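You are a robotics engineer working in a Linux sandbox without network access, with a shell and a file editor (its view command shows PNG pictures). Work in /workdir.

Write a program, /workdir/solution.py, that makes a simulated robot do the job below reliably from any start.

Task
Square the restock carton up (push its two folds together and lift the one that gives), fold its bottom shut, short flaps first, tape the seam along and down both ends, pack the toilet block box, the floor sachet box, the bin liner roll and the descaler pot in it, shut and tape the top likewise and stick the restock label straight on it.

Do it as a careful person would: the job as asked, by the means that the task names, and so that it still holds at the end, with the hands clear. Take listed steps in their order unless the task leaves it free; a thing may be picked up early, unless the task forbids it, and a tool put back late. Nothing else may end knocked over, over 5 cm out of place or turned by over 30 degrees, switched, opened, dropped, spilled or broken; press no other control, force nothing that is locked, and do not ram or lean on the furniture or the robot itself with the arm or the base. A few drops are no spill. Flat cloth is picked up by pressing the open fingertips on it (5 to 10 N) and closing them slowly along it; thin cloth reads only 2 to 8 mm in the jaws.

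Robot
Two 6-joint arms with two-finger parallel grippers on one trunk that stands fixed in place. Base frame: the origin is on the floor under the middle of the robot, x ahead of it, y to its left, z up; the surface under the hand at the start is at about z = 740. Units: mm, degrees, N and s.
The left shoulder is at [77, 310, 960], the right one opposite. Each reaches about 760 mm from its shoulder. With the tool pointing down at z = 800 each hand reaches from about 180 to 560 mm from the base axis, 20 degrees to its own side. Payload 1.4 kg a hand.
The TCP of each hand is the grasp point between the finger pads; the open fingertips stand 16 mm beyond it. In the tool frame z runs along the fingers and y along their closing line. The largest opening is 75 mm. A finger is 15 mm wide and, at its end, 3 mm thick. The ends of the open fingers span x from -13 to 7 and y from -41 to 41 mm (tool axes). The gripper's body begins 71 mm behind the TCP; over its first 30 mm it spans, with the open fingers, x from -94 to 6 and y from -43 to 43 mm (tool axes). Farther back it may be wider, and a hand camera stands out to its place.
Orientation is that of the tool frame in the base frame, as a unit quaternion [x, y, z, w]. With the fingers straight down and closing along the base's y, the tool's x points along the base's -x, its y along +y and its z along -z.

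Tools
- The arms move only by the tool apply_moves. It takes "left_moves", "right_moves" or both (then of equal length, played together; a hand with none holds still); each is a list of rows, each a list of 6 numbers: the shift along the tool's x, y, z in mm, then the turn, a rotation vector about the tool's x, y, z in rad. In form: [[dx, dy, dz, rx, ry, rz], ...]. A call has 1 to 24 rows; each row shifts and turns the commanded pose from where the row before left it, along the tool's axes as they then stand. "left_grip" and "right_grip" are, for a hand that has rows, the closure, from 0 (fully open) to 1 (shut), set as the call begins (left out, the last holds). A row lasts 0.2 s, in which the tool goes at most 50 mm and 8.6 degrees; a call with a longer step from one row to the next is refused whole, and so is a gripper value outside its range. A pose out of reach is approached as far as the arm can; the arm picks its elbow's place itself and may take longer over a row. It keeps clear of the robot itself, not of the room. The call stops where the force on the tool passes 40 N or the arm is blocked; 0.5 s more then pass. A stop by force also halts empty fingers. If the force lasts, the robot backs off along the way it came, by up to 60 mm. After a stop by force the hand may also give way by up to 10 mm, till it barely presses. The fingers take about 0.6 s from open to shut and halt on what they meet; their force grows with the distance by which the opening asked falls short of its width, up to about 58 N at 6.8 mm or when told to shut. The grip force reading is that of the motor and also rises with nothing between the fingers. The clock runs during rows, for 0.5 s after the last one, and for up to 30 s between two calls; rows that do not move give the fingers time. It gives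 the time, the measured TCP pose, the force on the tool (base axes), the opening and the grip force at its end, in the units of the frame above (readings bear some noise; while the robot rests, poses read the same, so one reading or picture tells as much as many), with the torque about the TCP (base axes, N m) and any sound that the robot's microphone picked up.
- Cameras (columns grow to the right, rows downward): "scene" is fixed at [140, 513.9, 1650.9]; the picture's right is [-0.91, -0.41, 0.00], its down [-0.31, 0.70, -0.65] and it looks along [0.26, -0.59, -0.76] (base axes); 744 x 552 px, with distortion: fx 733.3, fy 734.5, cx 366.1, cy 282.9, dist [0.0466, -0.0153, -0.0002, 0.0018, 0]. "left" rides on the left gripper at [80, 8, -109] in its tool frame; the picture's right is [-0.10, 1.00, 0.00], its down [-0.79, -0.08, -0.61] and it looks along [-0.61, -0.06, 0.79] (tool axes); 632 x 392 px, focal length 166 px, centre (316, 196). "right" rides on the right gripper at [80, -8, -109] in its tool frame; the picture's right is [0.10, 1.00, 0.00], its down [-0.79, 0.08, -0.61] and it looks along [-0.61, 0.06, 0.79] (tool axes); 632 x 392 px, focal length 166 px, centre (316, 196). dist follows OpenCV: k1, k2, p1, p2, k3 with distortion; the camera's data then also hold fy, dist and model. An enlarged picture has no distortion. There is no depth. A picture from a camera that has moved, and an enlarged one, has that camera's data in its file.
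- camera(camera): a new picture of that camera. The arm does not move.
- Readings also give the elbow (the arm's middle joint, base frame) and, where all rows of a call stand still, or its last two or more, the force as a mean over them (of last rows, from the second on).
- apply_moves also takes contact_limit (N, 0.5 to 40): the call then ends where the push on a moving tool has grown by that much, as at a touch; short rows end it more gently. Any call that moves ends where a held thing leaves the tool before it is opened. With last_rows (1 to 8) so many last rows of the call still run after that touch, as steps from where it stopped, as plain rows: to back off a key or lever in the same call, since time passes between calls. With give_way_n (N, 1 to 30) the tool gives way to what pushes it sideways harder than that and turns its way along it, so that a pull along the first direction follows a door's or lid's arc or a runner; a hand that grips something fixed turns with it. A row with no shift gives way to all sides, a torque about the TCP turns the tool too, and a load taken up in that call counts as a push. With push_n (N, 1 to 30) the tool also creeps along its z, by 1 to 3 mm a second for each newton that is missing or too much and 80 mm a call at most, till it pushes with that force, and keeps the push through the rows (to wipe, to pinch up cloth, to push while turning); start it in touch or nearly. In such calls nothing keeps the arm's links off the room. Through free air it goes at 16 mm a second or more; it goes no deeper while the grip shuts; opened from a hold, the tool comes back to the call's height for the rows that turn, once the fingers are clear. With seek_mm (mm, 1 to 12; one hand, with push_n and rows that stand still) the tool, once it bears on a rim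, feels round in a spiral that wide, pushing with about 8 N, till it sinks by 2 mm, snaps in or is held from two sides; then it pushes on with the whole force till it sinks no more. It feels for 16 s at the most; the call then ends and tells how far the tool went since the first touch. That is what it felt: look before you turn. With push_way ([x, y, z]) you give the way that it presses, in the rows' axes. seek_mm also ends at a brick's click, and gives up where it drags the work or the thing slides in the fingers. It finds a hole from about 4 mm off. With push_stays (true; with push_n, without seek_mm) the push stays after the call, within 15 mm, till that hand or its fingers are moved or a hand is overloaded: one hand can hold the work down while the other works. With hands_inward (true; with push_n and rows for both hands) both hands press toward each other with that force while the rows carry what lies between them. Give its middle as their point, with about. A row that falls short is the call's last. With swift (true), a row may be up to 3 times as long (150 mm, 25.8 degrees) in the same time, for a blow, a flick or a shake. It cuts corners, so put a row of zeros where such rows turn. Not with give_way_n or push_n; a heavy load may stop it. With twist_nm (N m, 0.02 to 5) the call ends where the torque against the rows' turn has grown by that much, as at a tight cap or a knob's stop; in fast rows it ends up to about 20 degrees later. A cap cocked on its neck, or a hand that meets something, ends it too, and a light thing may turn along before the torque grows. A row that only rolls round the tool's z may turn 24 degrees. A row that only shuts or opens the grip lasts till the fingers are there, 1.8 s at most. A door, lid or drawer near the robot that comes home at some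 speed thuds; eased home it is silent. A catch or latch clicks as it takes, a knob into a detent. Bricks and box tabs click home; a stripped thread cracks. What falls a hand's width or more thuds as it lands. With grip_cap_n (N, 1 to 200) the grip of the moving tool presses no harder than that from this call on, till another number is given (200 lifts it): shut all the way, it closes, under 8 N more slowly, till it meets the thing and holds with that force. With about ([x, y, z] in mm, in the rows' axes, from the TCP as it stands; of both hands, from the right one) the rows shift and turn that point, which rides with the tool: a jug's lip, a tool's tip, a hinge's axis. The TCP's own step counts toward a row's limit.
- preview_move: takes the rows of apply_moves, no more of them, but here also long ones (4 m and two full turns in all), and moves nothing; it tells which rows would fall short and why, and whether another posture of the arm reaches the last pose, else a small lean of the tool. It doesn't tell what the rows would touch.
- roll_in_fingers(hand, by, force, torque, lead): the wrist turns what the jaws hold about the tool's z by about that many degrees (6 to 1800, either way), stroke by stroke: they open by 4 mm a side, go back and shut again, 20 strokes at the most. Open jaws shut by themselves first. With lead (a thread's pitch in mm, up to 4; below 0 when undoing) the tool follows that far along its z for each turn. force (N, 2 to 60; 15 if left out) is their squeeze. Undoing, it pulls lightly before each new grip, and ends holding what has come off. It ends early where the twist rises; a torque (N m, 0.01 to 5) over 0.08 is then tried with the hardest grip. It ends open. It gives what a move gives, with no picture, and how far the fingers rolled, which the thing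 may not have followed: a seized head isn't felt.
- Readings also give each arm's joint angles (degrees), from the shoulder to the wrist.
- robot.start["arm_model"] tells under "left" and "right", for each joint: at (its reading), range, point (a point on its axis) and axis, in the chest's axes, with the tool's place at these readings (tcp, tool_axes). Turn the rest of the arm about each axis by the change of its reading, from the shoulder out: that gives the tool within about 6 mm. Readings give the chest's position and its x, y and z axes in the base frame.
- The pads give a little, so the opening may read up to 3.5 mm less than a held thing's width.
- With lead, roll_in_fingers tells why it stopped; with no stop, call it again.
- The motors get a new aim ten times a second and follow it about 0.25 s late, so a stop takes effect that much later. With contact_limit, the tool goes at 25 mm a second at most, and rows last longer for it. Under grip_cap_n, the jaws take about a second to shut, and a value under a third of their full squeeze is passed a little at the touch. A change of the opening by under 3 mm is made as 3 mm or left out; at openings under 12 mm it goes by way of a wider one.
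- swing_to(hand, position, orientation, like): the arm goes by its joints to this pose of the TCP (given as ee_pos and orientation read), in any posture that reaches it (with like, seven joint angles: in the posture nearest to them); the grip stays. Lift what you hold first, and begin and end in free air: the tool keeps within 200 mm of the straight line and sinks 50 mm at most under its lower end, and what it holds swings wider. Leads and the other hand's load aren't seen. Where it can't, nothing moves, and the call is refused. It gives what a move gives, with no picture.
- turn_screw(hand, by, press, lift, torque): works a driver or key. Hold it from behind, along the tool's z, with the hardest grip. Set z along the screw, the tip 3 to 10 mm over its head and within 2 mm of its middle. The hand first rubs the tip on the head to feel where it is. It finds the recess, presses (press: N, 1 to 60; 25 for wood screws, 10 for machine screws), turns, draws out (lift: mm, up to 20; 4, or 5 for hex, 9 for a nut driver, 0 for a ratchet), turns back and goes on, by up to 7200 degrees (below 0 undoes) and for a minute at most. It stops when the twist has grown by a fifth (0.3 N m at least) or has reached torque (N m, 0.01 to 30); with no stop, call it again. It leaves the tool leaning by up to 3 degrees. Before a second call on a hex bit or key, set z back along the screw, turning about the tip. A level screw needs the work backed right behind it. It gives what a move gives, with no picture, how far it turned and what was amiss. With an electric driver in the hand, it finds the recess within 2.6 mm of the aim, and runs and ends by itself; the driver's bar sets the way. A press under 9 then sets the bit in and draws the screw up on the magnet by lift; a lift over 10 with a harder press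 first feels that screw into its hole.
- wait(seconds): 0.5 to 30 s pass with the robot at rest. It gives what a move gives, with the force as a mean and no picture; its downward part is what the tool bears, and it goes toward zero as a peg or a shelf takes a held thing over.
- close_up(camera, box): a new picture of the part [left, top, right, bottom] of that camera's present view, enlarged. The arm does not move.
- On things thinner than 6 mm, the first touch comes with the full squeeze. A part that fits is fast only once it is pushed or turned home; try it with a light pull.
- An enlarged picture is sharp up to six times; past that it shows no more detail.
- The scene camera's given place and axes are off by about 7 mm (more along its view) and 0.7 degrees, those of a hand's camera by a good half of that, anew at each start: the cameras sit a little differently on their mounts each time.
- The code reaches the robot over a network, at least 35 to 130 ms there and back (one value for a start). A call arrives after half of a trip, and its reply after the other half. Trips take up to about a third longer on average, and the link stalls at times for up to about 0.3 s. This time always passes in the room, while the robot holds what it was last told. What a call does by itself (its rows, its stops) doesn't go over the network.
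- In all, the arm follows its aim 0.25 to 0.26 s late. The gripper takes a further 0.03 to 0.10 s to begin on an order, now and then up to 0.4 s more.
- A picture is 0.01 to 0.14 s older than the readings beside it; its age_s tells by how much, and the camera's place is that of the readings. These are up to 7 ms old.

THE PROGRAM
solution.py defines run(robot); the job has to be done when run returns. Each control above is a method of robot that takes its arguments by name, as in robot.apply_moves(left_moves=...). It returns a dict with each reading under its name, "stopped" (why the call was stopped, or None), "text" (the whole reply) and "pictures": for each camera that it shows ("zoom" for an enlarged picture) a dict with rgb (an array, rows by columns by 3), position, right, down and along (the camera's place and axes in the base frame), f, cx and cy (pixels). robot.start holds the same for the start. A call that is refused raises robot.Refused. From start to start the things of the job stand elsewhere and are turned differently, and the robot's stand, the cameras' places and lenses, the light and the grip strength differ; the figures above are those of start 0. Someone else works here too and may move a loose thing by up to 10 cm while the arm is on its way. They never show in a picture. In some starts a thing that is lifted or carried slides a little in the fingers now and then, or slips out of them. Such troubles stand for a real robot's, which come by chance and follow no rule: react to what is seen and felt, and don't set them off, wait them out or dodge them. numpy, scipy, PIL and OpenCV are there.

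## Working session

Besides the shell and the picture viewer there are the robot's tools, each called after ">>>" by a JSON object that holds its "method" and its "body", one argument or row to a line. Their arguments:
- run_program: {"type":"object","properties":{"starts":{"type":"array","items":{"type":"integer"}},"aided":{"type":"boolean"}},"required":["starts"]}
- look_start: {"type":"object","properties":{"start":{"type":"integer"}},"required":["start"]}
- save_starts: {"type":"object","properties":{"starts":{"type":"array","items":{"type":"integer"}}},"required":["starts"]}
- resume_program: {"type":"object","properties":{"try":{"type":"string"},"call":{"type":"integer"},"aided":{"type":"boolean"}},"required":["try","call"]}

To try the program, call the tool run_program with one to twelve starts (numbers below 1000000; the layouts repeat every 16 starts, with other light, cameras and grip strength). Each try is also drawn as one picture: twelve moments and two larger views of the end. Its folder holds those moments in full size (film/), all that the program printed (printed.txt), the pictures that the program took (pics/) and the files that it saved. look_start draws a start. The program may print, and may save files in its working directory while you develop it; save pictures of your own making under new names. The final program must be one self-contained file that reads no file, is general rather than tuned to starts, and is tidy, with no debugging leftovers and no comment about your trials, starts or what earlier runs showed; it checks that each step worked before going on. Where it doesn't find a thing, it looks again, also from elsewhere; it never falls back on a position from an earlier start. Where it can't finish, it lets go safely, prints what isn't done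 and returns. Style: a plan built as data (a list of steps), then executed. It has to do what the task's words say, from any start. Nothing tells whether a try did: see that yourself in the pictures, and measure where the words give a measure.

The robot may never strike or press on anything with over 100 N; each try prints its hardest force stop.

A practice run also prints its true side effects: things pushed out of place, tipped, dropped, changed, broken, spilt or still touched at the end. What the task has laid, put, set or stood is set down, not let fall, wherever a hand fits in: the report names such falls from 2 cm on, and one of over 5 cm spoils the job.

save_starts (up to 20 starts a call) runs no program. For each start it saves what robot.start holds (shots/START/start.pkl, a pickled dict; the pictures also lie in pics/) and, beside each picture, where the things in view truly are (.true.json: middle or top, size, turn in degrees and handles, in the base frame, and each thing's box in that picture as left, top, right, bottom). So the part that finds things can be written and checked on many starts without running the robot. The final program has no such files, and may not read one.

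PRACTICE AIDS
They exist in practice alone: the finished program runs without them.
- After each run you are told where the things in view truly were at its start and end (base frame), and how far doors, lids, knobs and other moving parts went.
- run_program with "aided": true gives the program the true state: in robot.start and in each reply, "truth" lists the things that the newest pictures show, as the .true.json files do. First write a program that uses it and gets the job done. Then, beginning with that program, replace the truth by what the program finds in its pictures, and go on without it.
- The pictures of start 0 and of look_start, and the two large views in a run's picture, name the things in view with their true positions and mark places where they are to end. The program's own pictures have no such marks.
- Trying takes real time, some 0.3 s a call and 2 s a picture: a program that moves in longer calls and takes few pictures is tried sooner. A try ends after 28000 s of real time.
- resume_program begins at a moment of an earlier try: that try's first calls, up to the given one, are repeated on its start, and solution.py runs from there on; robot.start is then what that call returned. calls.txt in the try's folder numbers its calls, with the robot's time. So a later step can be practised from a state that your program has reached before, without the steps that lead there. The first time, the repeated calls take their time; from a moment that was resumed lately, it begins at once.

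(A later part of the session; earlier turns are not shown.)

>>> {"method": "run_program", "body": {
  "starts": [1,5,10,0,12,14],
  "aided": true
}}

```text
start 1: the program ran to its end; ended at 222 s after 120 calls; force stops 0; side effects: none; picture: runs/064_start1/film.png
truly, at the start (base frame, mm): restock carton middle [494.0, -76.0, 742.0], turned -60.0 degrees; toilet block box middle [417.0, 139.0, 760.0], turned -17.0 degrees; restock carton inside top [456.0, -98.0, 828.0], turned -60.0 degrees; floor sachet box middle [554.0, 183.0, 758.0], turned 84.0 degrees; bin liner roll middle [458.0, 308.0, 758.0], turned -130.0 degrees; descaler pot middle [576.0, 290.0, 760.0], turned 150.0 degrees; restock label middle [748.0, 93.0, 815.0], turned -67.0 degrees; restock carton left bottom flap middle [399.0, -90.0, 749.0], turned to 0.0 degrees (shut 90.0, open 0.0); restock carton front bottom flap middle [413.0, -123.0, 742.0], turned to 0.0 degrees (shut 90.0, open 0.0); restock carton left wall middle [477.0, -46.0, 749.0], turned to 2.0 degrees (shut 90.0, open 0.0); restock carton back bottom flap middle [497.0, -270.0, 752.0], turned to 0.0 degrees (shut 90.0, open 0.0); restock carton left top flap middle [555.0, -1.0, 749.0], turned to 0.0 degrees (shut 90.0, open 0.0); restock carton back wall middle [578.0, -224.0, 752.0], turned to 178.0 degrees (shut 90.0, open 0.0); restock carton front top flap middle [576.0, -30.0, 742.0], turned to 0.0 degrees (shut 90.0, open 0.0); restock carton back top flap middle [660.0, -177.0, 752.0], turned to 0.0 degrees (shut 90.0, open 0.0)
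truly, at the end (base frame, mm): restock carton middle [443.0, 101.0, 742.0], turned -70.0 degrees; toilet block box middle [350.0, 324.0, 760.0], turned 19.0 degrees; restock carton inside top [402.0, 85.0, 829.0], turned -70.0 degrees; floor sachet box middle [389.0, 390.0, 758.0], turned 18.0 degrees; bin liner roll middle [457.0, 353.0, 758.0], turned -162.0 degrees; descaler pot middle [577.0, 291.0, 761.0], turned 149.0 degrees; restock label middle [748.0, 93.0, 815.0], turned -67.0 degrees; restock carton back wall middle [502.0, -59.0, 752.0], turned to 178.0 degrees (shut 90.0, open 0.0); restock carton back bottom flap middle [414.0, -91.0, 751.0], turned to 0.6 degrees (shut 90.0, open 0.0); restock carton right wall middle [515.0, -92.0, 745.0], turned to 2.0 degrees (shut 90.0, open 0.0); restock carton right bottom flap middle [430.0, -123.0, 745.0], turned to -0.2 degrees (shut 90.0, open 0.0); restock carton back top flap middle [590.0, -26.0, 751.0], turned to 0.2 degrees (shut 90.0, open 0.0); restock carton right top flap middle [599.0, -61.0, 745.0], turned to 0.2 degrees (shut 90.0, open 0.0); restock carton front bottom flap middle [355.0, 68.0, 742.0], turned to -0.2 degrees (shut 90.0, open 0.0); restock carton left wall middle [431.0, 134.0, 749.0], turned to 2.0 degrees (shut 90.0, open 0.0); restock carton front top flap middle [532.0, 133.0, 742.0], turned to 0.3 degrees (shut 90.0, open 0.0)
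truly, parts that move: restock carton left bottom flap turns from 90 (shut) to 0 (open) degrees: 0 at the start, 0 to 0.5 on the way, 0.5 at the end; restock carton front bottom flap turns from 90 (shut) to 0 (open) degrees: 0 at the start, -0.2 to 0 on the way, -0.2 at the end; restock carton left wall turns from 90 (shut) to 0 (open) degrees: 2 at the start, 2 to 2 on the way, 2 at the end; restock carton back bottom flap turns from 90 (shut) to 0 (open) degrees: 0 at the start, 0 to 0.6 on the way, 0.6 at the end; restock carton left top flap turns from 90 (shut) to 0 (open) degrees: 0 at the start, -2.3 to 0 on the way, -0.3 at the end; restock carton back wall turns from 90 (shut) to 0 (open) degrees: 178 at the start, 178 to 178 on the way, 178 at the end; restock carton front top flap turns from 90 (shut) to 0 (open) degrees: 0 at the start, 0 to 3.3 on the way, 0.3 at the end; restock carton back top flap turns from 90 (shut) to 0 (open) degrees: 0 at the start, -0.4 to 0.2 on the way, 0.2 at the end

start 5: the program ran to its end; ended at 391 s after 193 calls; force stops 0; side effects: restock carton front bottom is still touched; restock carton right bottom is still touched; picture: runs/064_start5/film.png
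truly, at the start (base frame, mm): restock carton middle [327.0, -169.0, 742.0], turned -147.0 degrees; toilet block box middle [483.0, 9.0, 760.0], turned -18.0 degrees; restock carton inside top [302.0, -131.0, 828.0], turned -147.0 degrees; floor sachet box middle [623.0, 205.0, 758.0], turned -138.0 degrees; bin liner roll middle [642.0, -16.0, 758.0], turned -151.0 degrees; descaler pot middle [421.0, 92.0, 760.0], turned 120.0 degrees; restock label middle [727.0, -107.0, 815.0], turned -164.0 degrees; restock carton left wall middle [356.0, -150.0, 749.0], turned to 2.0 degrees (shut 90.0, open 0.0); restock carton left bottom flap middle [307.0, -74.0, 749.0], turned to 0.0 degrees (shut 90.0, open 0.0); restock carton front bottom flap middle [275.0, -90.0, 742.0], turned to 0.0 degrees (shut 90.0, open 0.0); restock carton left top flap middle [405.0, -225.0, 749.0], turned to 0.0 degrees (shut 90.0, open 0.0); restock carton front top flap middle [378.0, -247.0, 742.0], turned to 0.0 degrees (shut 90.0, open 0.0); restock carton back wall middle [184.0, -261.0, 752.0], turned to 178.0 degrees (shut 90.0, open 0.0); restock carton back bottom flap middle [133.0, -183.0, 752.0], turned to 0.0 degrees (shut 90.0, open 0.0); restock carton back top flap middle [236.0, -340.0, 752.0], turned to 0.0 degrees (shut 90.0, open 0.0); carton leaflet middle [493.0, -480.0, 873.0], turned -135.0 degrees
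truly, at the end (base frame, mm): restock carton middle [266.0, -143.0, 876.0], turned -51.0 degrees; toilet block box middle [-53.0, -542.0, 760.0], turned 160.0 degrees; restock carton inside top [333.0, -89.0, 921.0], turned -51.0 degrees; floor sachet box middle [623.0, 205.0, 758.0], turned -138.0 degrees; bin liner roll middle [124.0, -773.0, 758.0], turned -180.0 degrees; descaler pot middle [304.0, -454.0, 761.0], turned 122.0 degrees; restock label middle [727.0, -107.0, 815.0], turned -164.0 degrees; restock carton right bottom flap middle [351.0, -151.0, 966.0], turned to 9.3 degrees (shut 90.0, open 0.0); restock carton front bottom flap middle [263.0, -146.0, 970.0], turned to -4.9 degrees (shut 90.0, open 0.0); restock carton right wall middle [358.0, -151.0, 876.0], turned to 131.9 degrees (shut 90.0, open 0.0); restock carton right top flap middle [358.0, -152.0, 786.0], turned to -0.1 degrees (shut 90.0, open 0.0); restock carton back bottom flap middle [297.0, 29.0, 970.0], turned to -3.8 degrees (shut 90.0, open 0.0); restock carton left bottom flap middle [204.0, 35.0, 966.0], turned to 1.3 degrees (shut 90.0, open 0.0); restock carton back wall middle [295.0, 27.0, 876.0], turned to 48.1 degrees (shut 90.0, open 0.0); restock carton front top flap middle [266.0, -143.0, 783.0], turned to 1.0 degrees (shut 90.0, open 0.0); restock carton left wall middle [203.0, 35.0, 876.0], turned to 131.9 degrees (shut 90.0, open 0.0)
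truly, parts that move: restock carton left wall turns from 90 (shut) to 0 (open) degrees: 2 at the start, 2 to 135 on the way, 131.9 at the end; restock carton left bottom flap turns from 90 (shut) to 0 (open) degrees: 0 at the start, 0 to 4 on the way, 1.3 at the end; restock carton front bottom flap turns from 90 (shut) to 0 (open) degrees: 0 at the start, -5.6 to 0.7 on the way, -4.9 at the end; restock carton left top flap turns from 90 (shut) to 0 (open) degrees: 0 at the start, 0 to 0 on the way, 0 at the end; restock carton front top flap turns from 90 (shut) to 0 (open) degrees: 0 at the start, -0.7 to 4.2 on the way, 1 at the end; restock carton back wall turns from 90 (shut) to 0 (open) degrees: 178 at the start, 45 to 178 on the way, 48.1 at the end; restock carton back bottom flap turns from 90 (shut) to 0 (open) degrees: 0 at the start, -5.3 to 4.8 on the way, -3.8 at the end; restock carton back top flap turns from 90 (shut) to 0 (open) degrees: 0 at the start, 0 to 2.5 on the way, 1.5 at the end

start 10: the program ran to its end; ended at 346 s after 177 calls; force stops 0; side effects: restock carton front bottom is still touched; restock carton right bottom is still touched; picture: runs/064_start10/film.png
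truly, at the start (base frame, mm): restock carton middle [452.0, -285.0, 742.0], turned -73.0 degrees; toilet block box middle [355.0, -53.0, 760.0], turned -99.0 degrees; restock carton inside top [409.0, -299.0, 828.0], turned -73.0 degrees; floor sachet box middle [501.0, 1.0, 758.0], turned 21.0 degrees; bin liner roll middle [421.0, 129.0, 758.0], turned 30.0 degrees; descaler pot middle [617.0, 158.0, 760.0], turned 140.0 degrees; restock label middle [647.0, -44.0, 815.0], turned -64.0 degrees; restock carton left bottom flap middle [356.0, -279.0, 749.0], turned to 0.0 degrees (shut 90.0, open 0.0); restock carton front bottom flap middle [362.0, -313.0, 742.0], turned to 0.0 degrees (shut 90.0, open 0.0); restock carton left wall middle [441.0, -252.0, 749.0], turned to 2.0 degrees (shut 90.0, open 0.0); restock carton left top flap middle [527.0, -225.0, 749.0], turned to 0.0 degrees (shut 90.0, open 0.0); restock carton back bottom flap middle [413.0, -476.0, 752.0], turned to 0.0 degrees (shut 90.0, open 0.0); restock carton front top flap middle [541.0, -257.0, 742.0], turned to 0.0 degrees (shut 90.0, open 0.0); restock carton back wall middle [502.0, -448.0, 752.0], turned to 178.0 degrees (shut 90.0, open 0.0); restock carton right bottom flap middle [427.0, -508.0, 745.0], turned to -0.0 degrees (shut 90.0, open 0.0); restock carton right wall middle [513.0, -481.0, 745.0], turned to 2.0 degrees (shut 90.0, open 0.0)
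truly, at the end (base frame, mm): restock carton middle [268.0, -56.0, 876.0], turned -58.0 degrees; toilet block box middle [368.0, 259.0, 760.0], turned 60.0 degrees; restock carton inside top [341.0, -10.0, 921.0], turned -58.0 degrees; floor sachet box middle [525.0, 86.0, 758.0], turned 20.0 degrees; bin liner roll middle [408.0, 162.0, 758.0], turned -2.0 degrees; descaler pot middle [617.0, 158.0, 760.0], turned 140.0 degrees; restock label middle [647.0, -44.0, 815.0], turned -64.0 degrees; restock carton front bottom flap middle [264.0, -58.0, 970.0], turned to -6.3 degrees (shut 90.0, open 0.0); restock carton right bottom flap middle [351.0, -74.0, 966.0], turned to 8.1 degrees (shut 90.0, open 0.0); restock carton right wall middle [357.0, -75.0, 876.0], turned to 132.4 degrees (shut 90.0, open 0.0); restock carton back bottom flap middle [318.0, 111.0, 970.0], turned to -3.0 degrees (shut 90.0, open 0.0); restock carton right top flap middle [357.0, -75.0, 786.0], turned to -0.6 degrees (shut 90.0, open 0.0); restock carton left bottom flap middle [228.0, 129.0, 966.0], turned to 1.3 degrees (shut 90.0, open 0.0); restock carton back wall middle [316.0, 110.0, 876.0], turned to 47.6 degrees (shut 90.0, open 0.0); restock carton front top flap middle [267.0, -56.0, 783.0], turned to -0.9 degrees (shut 90.0, open 0.0); restock carton left wall middle [227.0, 129.0, 876.0], turned to 132.4 degrees (shut 90.0, open 0.0)
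truly, parts that move: restock carton left bottom flap turns from 90 (shut) to 0 (open) degrees: 0 at the start, -0.1 to 3.1 on the way, 1.3 at the end; restock carton front bottom flap turns from 90 (shut) to 0 (open) degrees: 0 at the start, -6.3 to 1 on the way, -6.3 at the end; restock carton left wall turns from 90 (shut) to 0 (open) degrees: 2 at the start, 2 to 135 on the way, 132.4 at the end; restock carton left top flap turns from 90 (shut) to 0 (open) degrees: 0 at the start, -0.3 to 1.1 on the way, -0.3 at the end; restock carton back bottom flap turns from 90 (shut) to 0 (open) degrees: 0 at the start, -3.1 to 2.9 on the way, -3 at the end; restock carton front top flap turns from 90 (shut) to 0 (open) degrees: 0 at the start, -0.9 to 3.9 on the way, -0.9 at the end; restock carton back wall turns from 90 (shut) to 0 (open) degrees: 178 at the start, 45 to 178 on the way, 47.6 at the end; restock carton right bottom flap turns from 90 (shut) to 0 (open) degrees: -0 at the start, -4 to 9.6 on the way, 8.1 at the end

start 0: the program ran to its end; ended at 320 s after 167 calls; force stops 0; side effects: none; picture: runs/064_start0/film.png
truly, at the start (base frame, mm): restock carton middle [420.0, -135.0, 742.0], turned -90.0 degrees; toilet block box middle [415.0, 100.0, 760.0], turned 28.0 degrees; restock carton inside top [375.0, -135.0, 828.0], turned -90.0 degrees; floor sachet box middle [458.0, 237.0, 758.0], turned 58.0 degrees; bin liner roll middle [613.0, -26.0, 758.0], turned -118.0 degrees; descaler pot middle [323.0, 236.0, 760.0], turned -176.0 degrees; restock label middle [595.0, 115.0, 815.0], turned -90.0 degrees; restock carton back bottom flap middle [326.0, -305.0, 752.0], turned to 0.0 degrees (shut 90.0, open 0.0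); red tape gun middle [449.0, -571.0, 769.0], turned 10.0 degrees; restock carton back wall middle [420.0, -305.0, 752.0], turned to 178.0 degrees (shut 90.0, open 0.0); restock carton back top flap middle [514.0, -305.0, 752.0], turned to 0.0 degrees (shut 90.0, open 0.0); restock carton front bottom flap middle [326.0, -135.0, 742.0], turned to 0.0 degrees (shut 90.0, open 0.0)
truly, at the end (base frame, mm): restock carton middle [375.0, -206.0, 876.0], turned -71.0 degrees; toilet block box middle [395.0, 134.0, 760.0], turned 20.0 degrees; restock carton inside top [457.0, -178.0, 921.0], turned -71.0 degrees; floor sachet box middle [458.0, 237.0, 758.0], turned 58.0 degrees; bin liner roll middle [439.0, -724.0, 758.0], turned 160.0 degrees; descaler pot middle [323.0, 236.0, 760.0], turned -176.0 degrees; restock label middle [595.0, 115.0, 815.0], turned -90.0 degrees; restock carton left bottom flap middle [420.0, -68.0, 966.0], turned to 7.9 degrees (shut 90.0, open 0.0); restock carton left wall middle [418.0, -63.0, 876.0], turned to 89.8 degrees (shut 90.0, open 0.0); restock carton back bottom flap middle [540.0, -150.0, 970.0], turned to -1.1 degrees (shut 90.0, open 0.0); restock carton front bottom flap middle [376.0, -205.0, 970.0], turned to 1.1 degrees (shut 90.0, open 0.0); restock carton left top flap middle [418.0, -63.0, 787.0], turned to 0.1 degrees (shut 90.0, open 0.0); restock carton back wall middle [540.0, -150.0, 876.0], turned to 90.2 degrees (shut 90.0, open 0.0); restock carton right bottom flap middle [483.0, -254.0, 934.0], turned to 76.0 degrees (shut 90.0, open 0.0); restock carton front top flap middle [375.0, -206.0, 783.0], turned to 0.5 degrees (shut 90.0, open 0.0); restock carton back top flap middle [539.0, -150.0, 783.0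], turned to 0.9 degrees (shut 90.0, open 0.0)
truly, parts that move: restock carton back bottom flap turns from 90 (shut) to 0 (open) degrees: 0 at the start, -4 to 3.8 on the way, -1.1 at the end; restock carton back wall turns from 90 (shut) to 0 (open) degrees: 178 at the start, 45 to 178 on the way, 90.2 at the end; restock carton back top flap turns from 90 (shut) to 0 (open) degrees: 0 at the start, 0 to 6.9 on the way, 0.9 at the end; restock carton front bottom flap turns from 90 (shut) to 0 (open) degrees: 0 at the start, -6 to 2.7 on the way, 1.1 at the end; restock carton left wall turns from 90 (shut) to 0 (open) degrees: 2 at the start, 2 to 135 on the way, 89.8 at the end; restock carton left bottom flap turns from 90 (shut) to 0 (open) degrees: 0 at the start, 0 to 22.8 on the way, 7.9 at the end; restock carton left top flap turns from 90 (shut) to 0 (open) degrees: 0 at the start, 0 to 0.1 on the way, 0.1 at the end; restock carton front top flap turns from 90 (shut) to 0 (open) degrees: 0 at the start, -1.3 to 4.1 on the way, 0.5 at the end

start 12: the program ran to its end; ended at 354 s after 193 calls; force stops 1, the hardest at 41 N; side effects: restock carton right bottom is still touched; restock carton front bottom is still touched; picture: runs/064_start12/film.png
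truly, at the start (base frame, mm): toilet block box middle [375.0, -35.0, 760.0], turned -2.0 degrees; restock carton inside top [425.0, -235.0, 828.0], turned -90.0 degrees; floor sachet box middle [507.0, -65.0, 758.0], turned 15.0 degrees; bin liner roll middle [332.0, 86.0, 758.0], turned 68.0 degrees; descaler pot middle [549.0, 46.0, 760.0], turned 6.0 degrees; restock label middle [645.0, 15.0, 815.0], turned -90.0 degrees; restock carton left bottom flap middle [380.0, -200.0, 749.0], turned to 0.0 degrees (shut 90.0, open 0.0); restock carton front bottom flap middle [376.0, -235.0, 742.0], turned to 0.0 degrees (shut 90.0, open 0.0); restock carton left wall middle [470.0, -200.0, 749.0], turned to 2.0 degrees (shut 90.0, open 0.0); restock carton back bottom flap middle [376.0, -405.0, 752.0], turned to 0.0 degrees (shut 90.0, open 0.0); restock carton right bottom flap middle [380.0, -440.0, 745.0], turned to -0.0 degrees (shut 90.0, open 0.0); restock carton back wall middle [470.0, -405.0, 752.0], turned to 178.0 degrees (shut 90.0, open 0.0); restock carton left top flap middle [560.0, -200.0, 749.0], turned to 0.0 degrees (shut 90.0, open 0.0); restock carton front top flap middle [564.0, -235.0, 742.0], turned to 0.0 degrees (shut 90.0, open 0.0); restock carton right wall middle [470.0, -440.0, 745.0], turned to 2.0 degrees (shut 90.0, open 0.0); restock carton back top flap middle [564.0, -405.0, 752.0], turned to 0.0 degrees (shut 90.0, open 0.0)
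truly, at the end (base frame, mm): restock carton middle [408.0, -2.0, 876.0], turned -92.0 degrees; toilet block box middle [523.0, 167.0, 760.0], turned 67.0 degrees; restock carton inside top [494.0, -5.0, 923.0], turned -92.0 degrees; floor sachet box middle [434.0, 222.0, 758.0], turned 20.0 degrees; bin liner roll middle [335.0, 186.0, 758.0], turned 109.0 degrees; descaler pot middle [620.0, 179.0, 761.0], turned 8.0 degrees; restock label middle [645.0, 15.0, 815.0], turned -90.0 degrees; restock carton right bottom flap middle [492.0, -94.0, 903.0], turned to 119.9 degrees (shut 90.0, open 0.0); restock carton right wall middle [490.0, -131.0, 878.0], turned to 87.4 degrees (shut 90.0, open 0.0); restock carton front bottom flap middle [406.0, -2.0, 970.0], turned to -1.0 degrees (shut 90.0, open 0.0); restock carton left bottom flap middle [498.0, 112.0, 968.0], turned to 0.9 degrees (shut 90.0, open 0.0); restock carton right top flap middle [491.0, -132.0, 788.0], turned to -0.7 degrees (shut 90.0, open 0.0); restock carton left wall middle [500.0, 112.0, 878.0], turned to 87.4 degrees (shut 90.0, open 0.0); restock carton back bottom flap middle [580.0, -17.0, 974.0], turned to -1.4 degrees (shut 90.0, open 0.0); restock carton back wall middle [581.0, -17.0, 880.0], turned to 92.6 degrees (shut 90.0, open 0.0); restock carton front top flap middle [411.0, -2.0, 783.0], turned to 1.5 degrees (shut 90.0, open 0.0)
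truly, parts that move: restock carton left bottom flap turns from 90 (shut) to 0 (open) degrees: 0 at the start, 0 to 2.4 on the way, 0.9 at the end; restock carton front bottom flap turns from 90 (shut) to 0 (open) degrees: 0 at the start, -6.1 to 5.1 on the way, -1 at the end; restock carton left wall turns from 90 (shut) to 0 (open) degrees: 2 at the start, 2 to 135 on the way, 87.4 at the end; restock carton back bottom flap turns from 90 (shut) to 0 (open) degrees: 0 at the start, -3.3 to 4.4 on the way, -1.4 at the end; restock carton right bottom flap turns from 90 (shut) to 0 (open) degrees: -0 at the start, -0 to 135 on the way, 119.9 at the end; restock carton back wall turns from 90 (shut) to 0 (open) degrees: 178 at the start, 45 to 178 on the way, 92.6 at the end; restock carton left top flap turns from 90 (shut) to 0 (open) degrees: 0 at the start, 0 to 1.3 on the way, 1.3 at the end; restock carton front top flap turns from 90 (shut) to 0 (open) degrees: 0 at the start, 0 to 4.1 on the way, 1.5 at the end

start 14: the program ran to its end; ended at 354 s after 171 calls; force stops 0; side effects: none; picture: runs/064_start14/film.png
truly, at the start (base frame, mm): restock carton middle [373.0, -67.0, 742.0], turned -66.0 degrees; toilet block box middle [300.0, 134.0, 760.0], turned -165.0 degrees; restock carton inside top [332.0, -85.0, 828.0], turned -66.0 degrees; floor sachet box middle [419.0, 158.0, 758.0], turned -141.0 degrees; bin liner roll middle [518.0, 317.0, 758.0], turned 11.0 degrees; descaler pot middle [269.0, 247.0, 760.0], turned -105.0 degrees; restock label middle [583.0, 125.0, 815.0], turned -106.0 degrees; restock carton left bottom flap middle [277.0, -71.0, 749.0], turned to 0.0 degrees (shut 90.0, open 0.0); restock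 carton front bottom flap middle [287.0, -105.0, 742.0], turned to 0.0 degrees (shut 90.0, open 0.0); restock carton left wall middle [359.0, -35.0, 749.0], turned to 2.0 degrees (shut 90.0, open 0.0); restock carton left top flap middle [441.0, 2.0, 749.0], turned to 0.0 degrees (shut 90.0, open 0.0); restock carton front top flap middle [459.0, -29.0, 742.0], turned to 0.0 degrees (shut 90.0, open 0.0); restock carton back bottom flap middle [356.0, -260.0, 752.0], turned to 0.0 degrees (shut 90.0, open 0.0); restock carton back wall middle [442.0, -222.0, 752.0], turned to 178.0 degrees (shut 90.0, open 0.0); restock carton right bottom flap middle [374.0, -291.0, 745.0], turned to -0.0 degrees (shut 90.0, open 0.0); restock carton right wall middle [456.0, -254.0, 745.0], turned to 2.0 degrees (shut 90.0, open 0.0)
truly, at the end (base frame, mm): restock carton middle [417.0, -254.0, 876.0], turned -44.0 degrees; toilet block box middle [258.0, -322.0, 760.0], turned 99.0 degrees; restock carton inside top [477.0, -191.0, 921.0], turned -44.0 degrees; floor sachet box middle [493.0, 203.0, 758.0], turned 60.0 degrees; bin liner roll middle [518.0, 317.0, 758.0], turned 11.0 degrees; descaler pot middle [269.0, 247.0, 760.0], turned -105.0 degrees; restock label middle [584.0, 125.0, 815.0], turned -106.0 degrees; restock carton left bottom flap middle [394.0, -111.0, 966.0], turned to 5.6 degrees (shut 90.0, open 0.0); restock carton front bottom flap middle [416.0, -254.0, 970.0], turned to -1.3 degrees (shut 90.0, open 0.0); restock carton left wall middle [391.0, -108.0, 876.0], turned to 88.6 degrees (shut 90.0, open 0.0); restock carton right bottom flap middle [567.0, -278.0, 966.0], turned to -1.3 degrees (shut 90.0, open 0.0); restock carton back bottom flap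 middle [541.0, -131.0, 970.0], turned to -1.4 degrees (shut 90.0, open 0.0); restock carton right wall middle [567.0, -277.0, 876.0], turned to 88.6 degrees (shut 90.0, open 0.0); restock carton back wall middle [541.0, -132.0, 876.0], turned to 91.4 degrees (shut 90.0, open 0.0); restock carton front top flap middle [418.0, -253.0, 783.0], turned to 1.4 degrees (shut 90.0, open 0.0); restock carton left top flap middle [391.0, -108.0, 787.0], turned to -0.1 degrees (shut 90.0, open 0.0)
truly, parts that move: restock carton left bottom flap turns from 90 (shut) to 0 (open) degrees: 0 at the start, 0 to 19.4 on the way, 5.6 at the end; restock carton front bottom flap turns from 90 (shut) to 0 (open) degrees: 0 at the start, -6.4 to 3 on the way, -1.3 at the end; restock carton left wall turns from 90 (shut) to 0 (open) degrees: 2 at the start, 2 to 135 on the way, 88.6 at the end; restock carton left top flap turns from 90 (shut) to 0 (open) degrees: 0 at the start, -0.1 to 0 on the way, -0.1 at the end; restock carton front top flap turns from 90 (shut) to 0 (open) degrees: 0 at the start, -2.7 to 4.8 on the way, 1.4 at the end; restock carton back bottom flap turns from 90 (shut) to 0 (open) degrees: 0 at the start, -3.2 to 1.3 on the way, -1.4 at the end; restock carton back wall turns from 90 (shut) to 0 (open) degrees: 178 at the start, 45 to 178 on the way, 91.4 at the end; restock carton right bottom flap turns from 90 (shut) to 0 (open) degrees: -0 at the start, -14.8 to 6.3 on the way, -1.3 at the end
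```

```bash
cd /workdir; for s in 1; do cat runs/064_start$s/log.txt | cut -c1-190; done; for s in 0 14; do awk '/##### 5/,0' runs/064_start$s/log.txt | cut -c1-200| head -40; done
```

```text
##### 0 find the things t 0.0 call 0 cpu 1 real 0
##### 1 make room for the carton t 0.0 call 0 cpu 1 real 0
   flat goal [ 31.6 -46.1   0.    0.    0.  -14.9]
   spots [ 100  100 -200  100]
   nudge both score 1.87 [ 0.  0. -1.] [ 0.  0. -1.]
   carry toilet block box score 0.97 left [395. 175.] 60
  see 1 toilet block box 1 [416. 135. 760.] -17 [78. 66.] ERR [-1. -4.  0.] -0.3
gripped #6 t13 | l [415. 135. 753.] err [-2.  1. -2.] F[ 1. -0.  1.] w52 | r [ 304. -452.  988.] err [ 0. -0.  0.] F[ 3. -2.  2.] w75
      [ 531. -129.  725.] hd 131 z [82. 56. 12.] bB0 bW178 fB0 fT0 lB0 lT0 lW2
lowered #11 t21 | l [394. 178. 753.] err [-1.  2. -2.] F[ 3. -0. -1.] w52 | r [ 304. -452.  988.] err [-0. -0.  0.] F[2. 0. 1.] w75
      [ 531. -129.  725.] hd 131 z [82. 56. 12.] bB0 bW178 fB0 fT0 lB0 lT0 lW2
   carry floor sachet box score 0.73 left [395. 355.] 40
  see 2 floor sachet box 1 [554. 181. 758.] 84 [72. 62.] ERR [ 0. -2.  0.] 0.0
gripped #19 t32 | l [555. 184. 753.] err [0. 1. 2.] F[-0. -0.  3.] w48 | r [ 304. -452.  988.] err [-0. -0.  0.] F[ 2. -1. -0.] w75
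      [ 528. -135.  715.] hd 120 z [87. 50.  0.] bB0 bT0 fB0 fT0 lB0 lT0 lW2
lowered #24 t41 | l [396. 357. 754.] err [-1. -0.  3.] F[-3. -0.  5.] w48 | r [ 304. -452.  988.] err [-0. -1. -0.] F[2. 0. 1.] w75
      [ 531. -129.  725.] hd 131 z [82. 56. 12.] bB0 bW178 fB0 fT0 lB0 lT0 lW2
  see 3 flat carton 2 [492. -78. 742.] 120 [62. 41.] ERR [-2. -2.  0.] -0.5
pressed #34 t58 | l [360. -38. 756.] err [-0. -1.  6.] F[-2.  3.  9.] w0 | r [ 507. -298.  755.] err [1. 1. 5.] F[1. 0. 9.] w0
      [ 537. -156.  727.] hd 115 z [89. 45. -8.] bB0 bT0 bW178 fB0 lB0 lT0 lW2 rT0 rW2
drawn #36 t61 | l [404.  40. 755.] err [ 3. -7.  5.] F[ 3. -7.  7.] w0 | r [ 472. -249.  757.] err [-1. -5.  7.] F[ 4. -2.  6.] w0
      [ 539. -125.  727.] hd 99 z [98. 20. -8.] bB0 bT0 bW178 fB0 lB0 lT0 lW2 rT0 rW2
  see 4 flat carton 2 [518. -39. 742.] 104 [84. 41.] ERR [-1. -3.  0.] 0.4
   station [ 470. -130.]
##### 2 square the carton up t 65.2 call 40 cpu 6 real 144
   square both score 1.33
  see 5 flat carton 2 [520. -38. 742.] 105 [66. 38.] ERR [ 1. -2.  0.] 0.5
   table [483.7  88.8 745.9] [ 594.8 -333.   745.1]
   7.2 [-1.  -0.1 -3.9] miss 0
   7.2 [-2.9 -0.6 -3.2] miss -2.96
   7.2 [ 1.2 -1.6  3. ] miss -5.33
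   7.2 [-2.  -0.7 -3.1] miss -3.08
   7.2 [-0.1 -2.2  2. ] miss -5.42
   7.2 [-0.7 -2.  -1.1] miss -3.92
   7.2 [-2.8 -1.5 -1.5] miss -4.72
   7.2 [-1.5 -2.7  1.8] miss -5.84
  >> 60 111.3 ['stopped in row 4 (right hand): the arm was blocked; the commanded pose is now the measured one']
PRINT Could not square the carton up: the robot stopped: stopped in row 4 (right hand): the arm was blocked; the commanded pose is now the measured one.
!!!!! TROUBLE Failed('the robot stopped: stopped in row 4 (right hand): the arm was blocked; the commanded pose is now the measured one') [742, 218, 190, 35, 394]
trouble #61 t111 | l [482.  86. 748.] err [0. 0. 0.] F[-1.  2. -0.] w0 | r [ 579. -291.  766.] err [0. 0. 0.] F[-0. -1.  1.] w40
      [ 528. -117.  721.] hd 87 z [ 85.  18. -50.] bB0 bT0 bW178 fB0 lB0 lT0 lW2 rB0 rW2
  see 6 flat carton 2 [513. -19. 742.] 103 [78. 42.] ERR [-7.  6.  0.] 0.1
##### 1 make room for the carton t 129.0 call 72 cpu 8 real 282
   station [ 470. -130.]
##### 2 square the carton up t 129.0 call 72 cpu 8 real 282
   square both score 0.96
  see 7 flat carton 2 [521. -29. 742.] 104 [65. 33.] ERR [ 1. -4.  0.] 0.6
   table [490.   98.3 745.8] [ 591.1 -326.6  745.2]
   6.4 [-0.9 -0.2 -3.6] miss 0
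   6.4 [-1.7 -1.1 -1.8] miss -2.69
   6.4 [-1.3 -1.6 -0.3] miss -4.03
lifted #90 t166 | l [490.  95. 746.] err [ 0. -3.  0.] F[-4.  8.  5.] w0 | r [ 573. -250.  855.] err [1. 8. 7.] F[ 5. -9.  1.] w41
      [ 540. -101.  784.] hd 108 z [95. 30.  6.] bB0 bT0 bW178 fT0 lB0 lT0 lW2 rB0 rW2
   398.53 384.42
pressed #95 t178 | l [308. 454. 992.] err [4. 2. 4.] F[ 3.  1. -0.] w0 | r [ 546. -121.  909.] err [ 6.  1. -5.] F[ 1. -3.  7.] w41
      [508.   1. 848.] hd 105 z [96. 27. -7.] bB0 bT0 bW178 fB0 fT3 lB0 lW2 rB0 rW2
over #97 t183 | l [308. 454. 992.] err [4. 2. 4.] F[3. 1. 1.] w0 | r [509.  10. 874.] err [-2. 12. 20.] F[ 4. -3.  8.] w41
      [463. 136. 827.] hd 107 z [94. 32. -7.] bB0 bT0 bW178 fB0 fT3 lB0 lW2 rB0 rW2
  >> 98 187.9 ['stopped in row 18 (right hand): the held thing left the tool; the commanded pose is now the measured one']
PRINT Could not square the carton up: the robot stopped: stopped in row 18 (right hand): the held thing left the tool; the commanded pose is now the measured one.
!!!!! TROUBLE Failed('the robot stopped: stopped in row 18 (right hand): the held thing left the tool; the commanded pose is now the measured one') [742, 241, 414, 35, 394]
trouble #99 t188 | l [308. 453. 992.] err [0. 0. 0.] F[ 1.  0. -2.] w0 | r [ 532. -114.  908.] err [0. 0. 0.] F[ 4.  0. -0.] w40
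      [476.  25. 837.] hd 112 z [93. 37.  1.] bB0 bT0 bW178 fB0 fT1 lB0 lW2 rB0 rW2
  see 8 carton 2 [498. -47. 827.] 111 [55. 17.] ERR [ 30. -84. 112.] 0.5
  see 9 carton 4 [505. -67. 827.] 110 [46. 18.] ERR [  38. -104.  112.] -0.1
  see 10 carton 4 [373.  82. 827.] 107 [52. 13.] ERR [-94.  46. 112.] -3.7
  see 11 carton 4 [506. -34. 827.] -161 [56. 13.] ERR [ 39. -70. 112.] 88.5
PRINT While letting go: the carton is not to be found.
!!!!! TROUBLE Failed('the carton is not to be found') [471, 86]
trouble #120 t220 | l [ 313.  458. 1005.] err [ 0. -0. -0.] F[ 0.  0. -0.] w20 | r [ 499.  -62. 1111.] err [-1. -1.  3.] F[3. 5. 2.] w60
      [473.  21. 747.] hd 110 z [94. 35. -0.] bB1 bT0 bW178 fB0 fT0 lB0 lT0 lW2 rB0 rT0 rW2
bove exception, another exception occurred:

Traceback (most recent call last):
  File "/workdir/devjob.py", line 103, in run
    try: f(robot)
         ~^^^^^^^
  File "solution.py", line 6, in run
    j=fresh(robot); j.most=2; del PLAN[8:]; execute(j,0)
                                            ~~~~~~~^^^^^
  File "/workdir/job.py", line 748, in execute
    job.recover()
    ~~~~~~~~~~~^^
  File "/workdir/scene.py", line 475, in recover
    self.trouble(trouble)
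    ~~~~~~~~~~~~^^^^^^^^^
  File "/workdir/devjob.py", line 23, in trouble
    if s.troubles>getattr(s,'most',6): raise SystemError('enough')
                                       ^^^^^^^^^^^^^^^^^^^^^^^^^^^
SystemError: enough

##### 5 fold the right bottom flap in t 189.3 call 103 cpu 15 real 416
   fold a short flap right score 0.83 z [ 0.4  0.2 -0.9] [ 0.2  0.3 -0.9]
   hold a long flap left score 1.76 room 56.0 z [ 0.1 -0.8 -0.6]
  see 11 carton 2 [ 439. -124.  876.] 99 [69. 48.] ERR [ 1. -3. -0.] 2.1
holding #111 t205 | l [ 342. -112.  980.] err [-3.  2. -3.] F[ 5. -5.  7.] w3 | r [ 420. -294.  987.] err [ 4. -2.  1.] F[ 3. -1.  1.] w0
      [ 436. -122.  879.] hd 96 z [   3.    1. -100.] bB1 bW99 fB-3 fT1 lB0 lW81 rB0 rT0 rW81
short in #114 t212 | l [ 342. -111.  979.] err [-3.  3. -4.] F[ 2. -3.  6.] w3 | r [ 437. -205.  934.] err [ 1. -1. 42.] F[-3. -1. 22.] w0
      [409. -74. 875.] hd 111 z [  -1.   -4. -100.] bB1 bW57 fB-5 fT4 lB0 lW123 rB-4 rT0 rW123
   short flap 57.65
PRINT Could not fold the right bottom flap in: the right flap has not gone down.
!!!!! TROUBLE Failed('the right flap has not gone down') [742, 404, 368]
trouble #115 t212 | l [ 342. -111.  979.] err [-3.  3. -4.] F[ 2. -3.  6.] w3 | r [ 437. -205.  934.] err [ 1. -1. 42.] F[-3. -1. 22.] w0
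      [409. -74. 875.] hd 111 z [  -1.   -4. -100.] bB1 bW57 fB-5 fT4 lB0 lW123 rB-4 rT0 rW123
  see 12 carton 1 [417. -53. 876.] 112 [71. 38.] ERR [ 7.  5. -0.] 2.8
##### 5 fold the right bottom flap in t 235.0 call 125 cpu 20 real 530
   fold a short flap right score 0.75 z [ 0.2  0.3 -0.9] [ 0.2  0.3 -0.9]
   hold a long flap left score 2.08 room 61.0 z [ 0.3 -0.7 -0.6]
  see 13 carton 2 [413. -53. 876.] 110 [66. 46.] ERR [ 2.  5. -0.] 0.9
holding #134 t253 | l [319. -70. 979.] err [-5.  1. -4.] F[ 4. -5.  6.] w3 | r [ 429. -214.  986.] err [-0.  1. -0.] F[-2. -0. -1.] w0
      [412. -59. 878.] hd 109 z [   2.    1. -100.] bB1 bW93 fB-3 fT1 lB0 lW87 rB1 rT0 rW87
   spread the far flap right score 1.59 z [ 0.3  0.8 -0.5] [ 0.3  0.8 -0.5]
spread #138 t263 | l [324. -68. 979.] err [ 0.  3. -4.] F[-0.  0.  4.] w3 | r [ 486.  -54. 1029.] err [-2. -0. -1.] F[-4. -0. -4.] w0
      [416. -56. 877.] hd 110 z [  -1.    0. -100.] bB-1 bW94 fB-6 fT0 lB0 lT0 lW86 rB1 rW86
short in #142 t276 | l [324. -67. 979.] err [ 1.  4. -4.] F[ 1. -2.  4.] w3 | r [ 417. -131.  887.] err [-4. -6. -5.] F[-0.  3.  3.] w0
      [417. -53. 876.] hd 110 z [  -0.    0. -100.] bB-1 bW93 fB-6 fT0 lB0 lW87 rB135 rT0 rW87
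   short flap 10.89
##### 6 fold the left bottom flap in t 280.3 call 145 cpu 24 real 639
   fold a short flap left score 0.92 z [ 0.5 -0.4 -0.8] [ 0.5 -0.4 -0.8]
held down #147 t284 | l [365.  82. 984.] err [ 0.  1. -2.] F[ 0. -0.  2.] w0 | r [ 426. -149.  906.] err [-21.   2. -22.] F[-5.  1.  1.] w0
      [418. -77. 877.] hd 112 z [  -0.   -0. -100.] bB-1 bT1 bW92 fB-1 fT0 lB0 lW88 rB118 rW88
short in #150 t290 | l [386.  29. 878.] err [ -7.  26. -14.] F[-3.  4.  4.] w0 | r [ 431. -162.  904.] err [-17. -12. -23.] F[-2. -0.  2.] w0
      [ 442. -108.  876.] hd 103 z [  -0.   -0. -100.] bB-1 bW92 fB0 lB23 lT0 lW88 rB112 rT0 rW88
   short flap 1.73
free #152 t292 | l [396.   6. 965.] err [ 4.  3. -2.] F[ 1.  1. -3.] w0 | r [ 447. -153.  963.] err [ -1.  -3. -10.] F[-2. -1. -2.] w0
      [ 446. -124.  876.] hd 104 z [  -1.    0. -100.] bB-1 bW92 fB0 fT-1 lB8 lT0 lW88 rB76 rW88
  see 14 carton 2 [ 451. -127.  876.] 106 [76. 25.] ERR [ 4. -3. -0.] 1.8
##### 7 bend the near bottom flap over them t 293.9 call 155 cpu 26 real 672
   hold the short flaps right score 0.91 room 14.0 z [-0.1  0.6 -0.8]
   hold a long flap left score 0.56 room 18.0 z [ 0.3 -0.9 -0.2]
barred #163 t312 | l [346. -68. 988.] err [ 2. -1. -2.] F[-0.  2.  6.] w2 | r [446. -68. 919.] err [-3.  1. -6.] F[-1.  1.  2.] w0
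##### 5 fold the right bottom flap in t 163.6 call 77 cpu 10 real 371
   fold a short flap right score 0.93 z [ 0.2  0.3 -0.9] [ 0.2  0.3 -0.9]
   hold a long flap left score 2.08 room 44.0 z [ 0.1 -0.8 -0.6]
  see 7 carton 2 [ 433. -134.  876.] 100 [66. 43.] ERR [-0. -5. -1.] 4.3
holding #86 t185 | l [ 341. -150.  981.] err [-1.  1. -2.] F[ 4. -3.  6.] w3 | r [ 410. -309.  987.] err [ 1. -2. -0.] F[-3.  0. -2.] w0
      [ 429. -130.  879.] hd 96 z [   3.    2. -100.] bB0 bW102 fB-3 fT1 lB0 lW78 rB0 rT0 rW78
short in #89 t192 | l [ 344. -148.  981.] err [ 2.  3. -2.] F[ 1. -2.  5.] w3 | r [ 421. -229.  929.] err [-8. -8. 37.] F[-1. -3. 22.] w0
      [413. -85. 875.] hd 108 z [  -1.   -4. -100.] bB0 bW66 fB-6 fT2 lB0 lW114 rB-6 rT0 rW114
   short flap 52.52
##### 6 fold the left bottom flap in t 196.8 call 92 cpu 13 real 449
   fold a short flap left score 0.98 z [ 0.3 -0.5 -0.8] [ 0.3 -0.5 -0.8]
held down #94 t200 | l [ 399.  -31. 1022.] err [ -9. -23.  35.] F[-7.  3.  4.] w3 | r [ 441. -255.  913.] err [ -9.  -3. -15.] F[ 1. -0.  2.] w0
      [489. -36. 884.] hd 111 z [  -1.    8. -100.] bB0 bW101 fB3 fT0 lB0 lW79 rB1 rT0 rW79
  >> 96 206.2 ['stopped in row 1 (left hand): the arm was blocked; the commanded pose is now the measured one']
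PRINT Could not fold the left bottom flap in: the robot stopped: stopped in row 1 (left hand): the arm was blocked; the commanded pose is now the measured one.
!!!!! TROUBLE Failed('the robot stopped: stopped in row 1 (left hand): the arm was blocked; the commanded pose is now the measured one') [742, 419, 35, 394]
trouble #97 t206 | l [ 422. -103. 1013.] err [0. 0. 0.] F[-2.  2.  1.] w2 | r [ 456. -275.  909.] err [0. 0. 0.] F[ 0. -2.  1.] w0
      [511. -84. 876.] hd 117 z [  -1.   -3. -100.] bB0 fB-6 fT-2 lB0 lW106 rB4 rT0 rW106
  see 8 carton 1 [487. -77. 876.] 115 [72. 48.] ERR [-2. -3. -0.] -0.2
##### 5 fold the right bottom flap in t 227.1 call 108 cpu 15 real 529
   fold a short flap right score 0.6 z [ 0.3  0.5 -0.8] [ 0.1  0.6 -0.8]
   hold a long flap left score 2.08 room 50.0 z [ 0.3 -0.7 -0.6]
  see 9 carton 2 [489. -77. 876.] 115 [63. 45.] ERR [ 0. -3. -0.] 0.2
holding #116 t242 | l [397. -97. 980.] err [-2.  1. -3.] F[2. 1. 6.] w3 | r [ 507. -231.  986.] err [ 0.  1. -1.] F[-4.  0. -2.] w0
      [490. -79. 878.] hd 114 z [   1.    1. -100.] bB0 bW94 fB-3 fT0 lB0 lW86 rB1 rT0 rW86
   spread the far flap right score 1.8 z [ 0.3  0.8 -0.5] [ 0.3  0.8 -0.5]
spread #120 t251 | l [399. -96. 980.] err [-1.  2. -3.] F[-0.  1.  3.] w3 | r [ 562.  -65. 1027.] err [ 1.  0. -3.] F[-2.  0. -3.] w0
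      [490. -76. 876.] hd 115 z [  -1.    0. -100.] bB-1 bW95 fB-6 fT0 lB0 lT0 lW85 rB1 rW85
short in #124 t262 | l [397. -96. 979.] err [-2.  2. -4.] F[ 4. -4.  5.] w3 | r [ 499. -162.  892.] err [ -3. -19.   1.] F[-11.  -1.   4.] w0
      [ 497. -110.  876.] hd 107 z [   3.   -2. -100.] bB-1 bT2 bW111 fB-6 lB0 lW69 rB-6 rT0 rW69
   short flap 15.94
##### 6 fold the left bottom flap in t 266.2 call 127 cpu 18 real 641
   fold a short flap left score 0.99 z [ 0.5 -0.4 -0.8] [ 0.5 -0.4 -0.8]
held down #129 t270 | l [425.  59. 984.] err [-1.  1. -2.] F[-5.  3. -3.] w0 | r [ 515. -172.  898.] err [-16.  -6. -29.] F[-7.  0. -0.] w0
      [ 501. -134.  875.] hd 103 z [   3.   -2. -100.] bB-1 bT1 bW117 fB-1 lB0 lW63 rB-1 rT0 rW63
short in #132 t277 | l [461.   1. 887.] err [ 0. 19. -5.] F[0. 1. 4.] w0 | r [ 521. -179.  898.] err [-10. -14. -30.] F[-4. -1. -1.] w0
      [ 496. -148.  876.] hd 109 z [   0.    0. -100.] bB-2 bW112 fB-4 lB14 lT0 lW68 rB6 rT0 rW68
   short flap 10.89
free #134 t278 | l [464. -13. 965.] err [ 3.  5. -1.] F[-3.  2. -3.] w0 | r [ 534. -169.  971.] err [ 2. -4. -2.] F[ 3. -1.  2.] w0
      [ 492. -162.  877.] hd 109 z [  -2.   -3. -100.] bB-2 bT1 bW108 fB-1 lB6 lT0 lW72 rB1 rW72
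```

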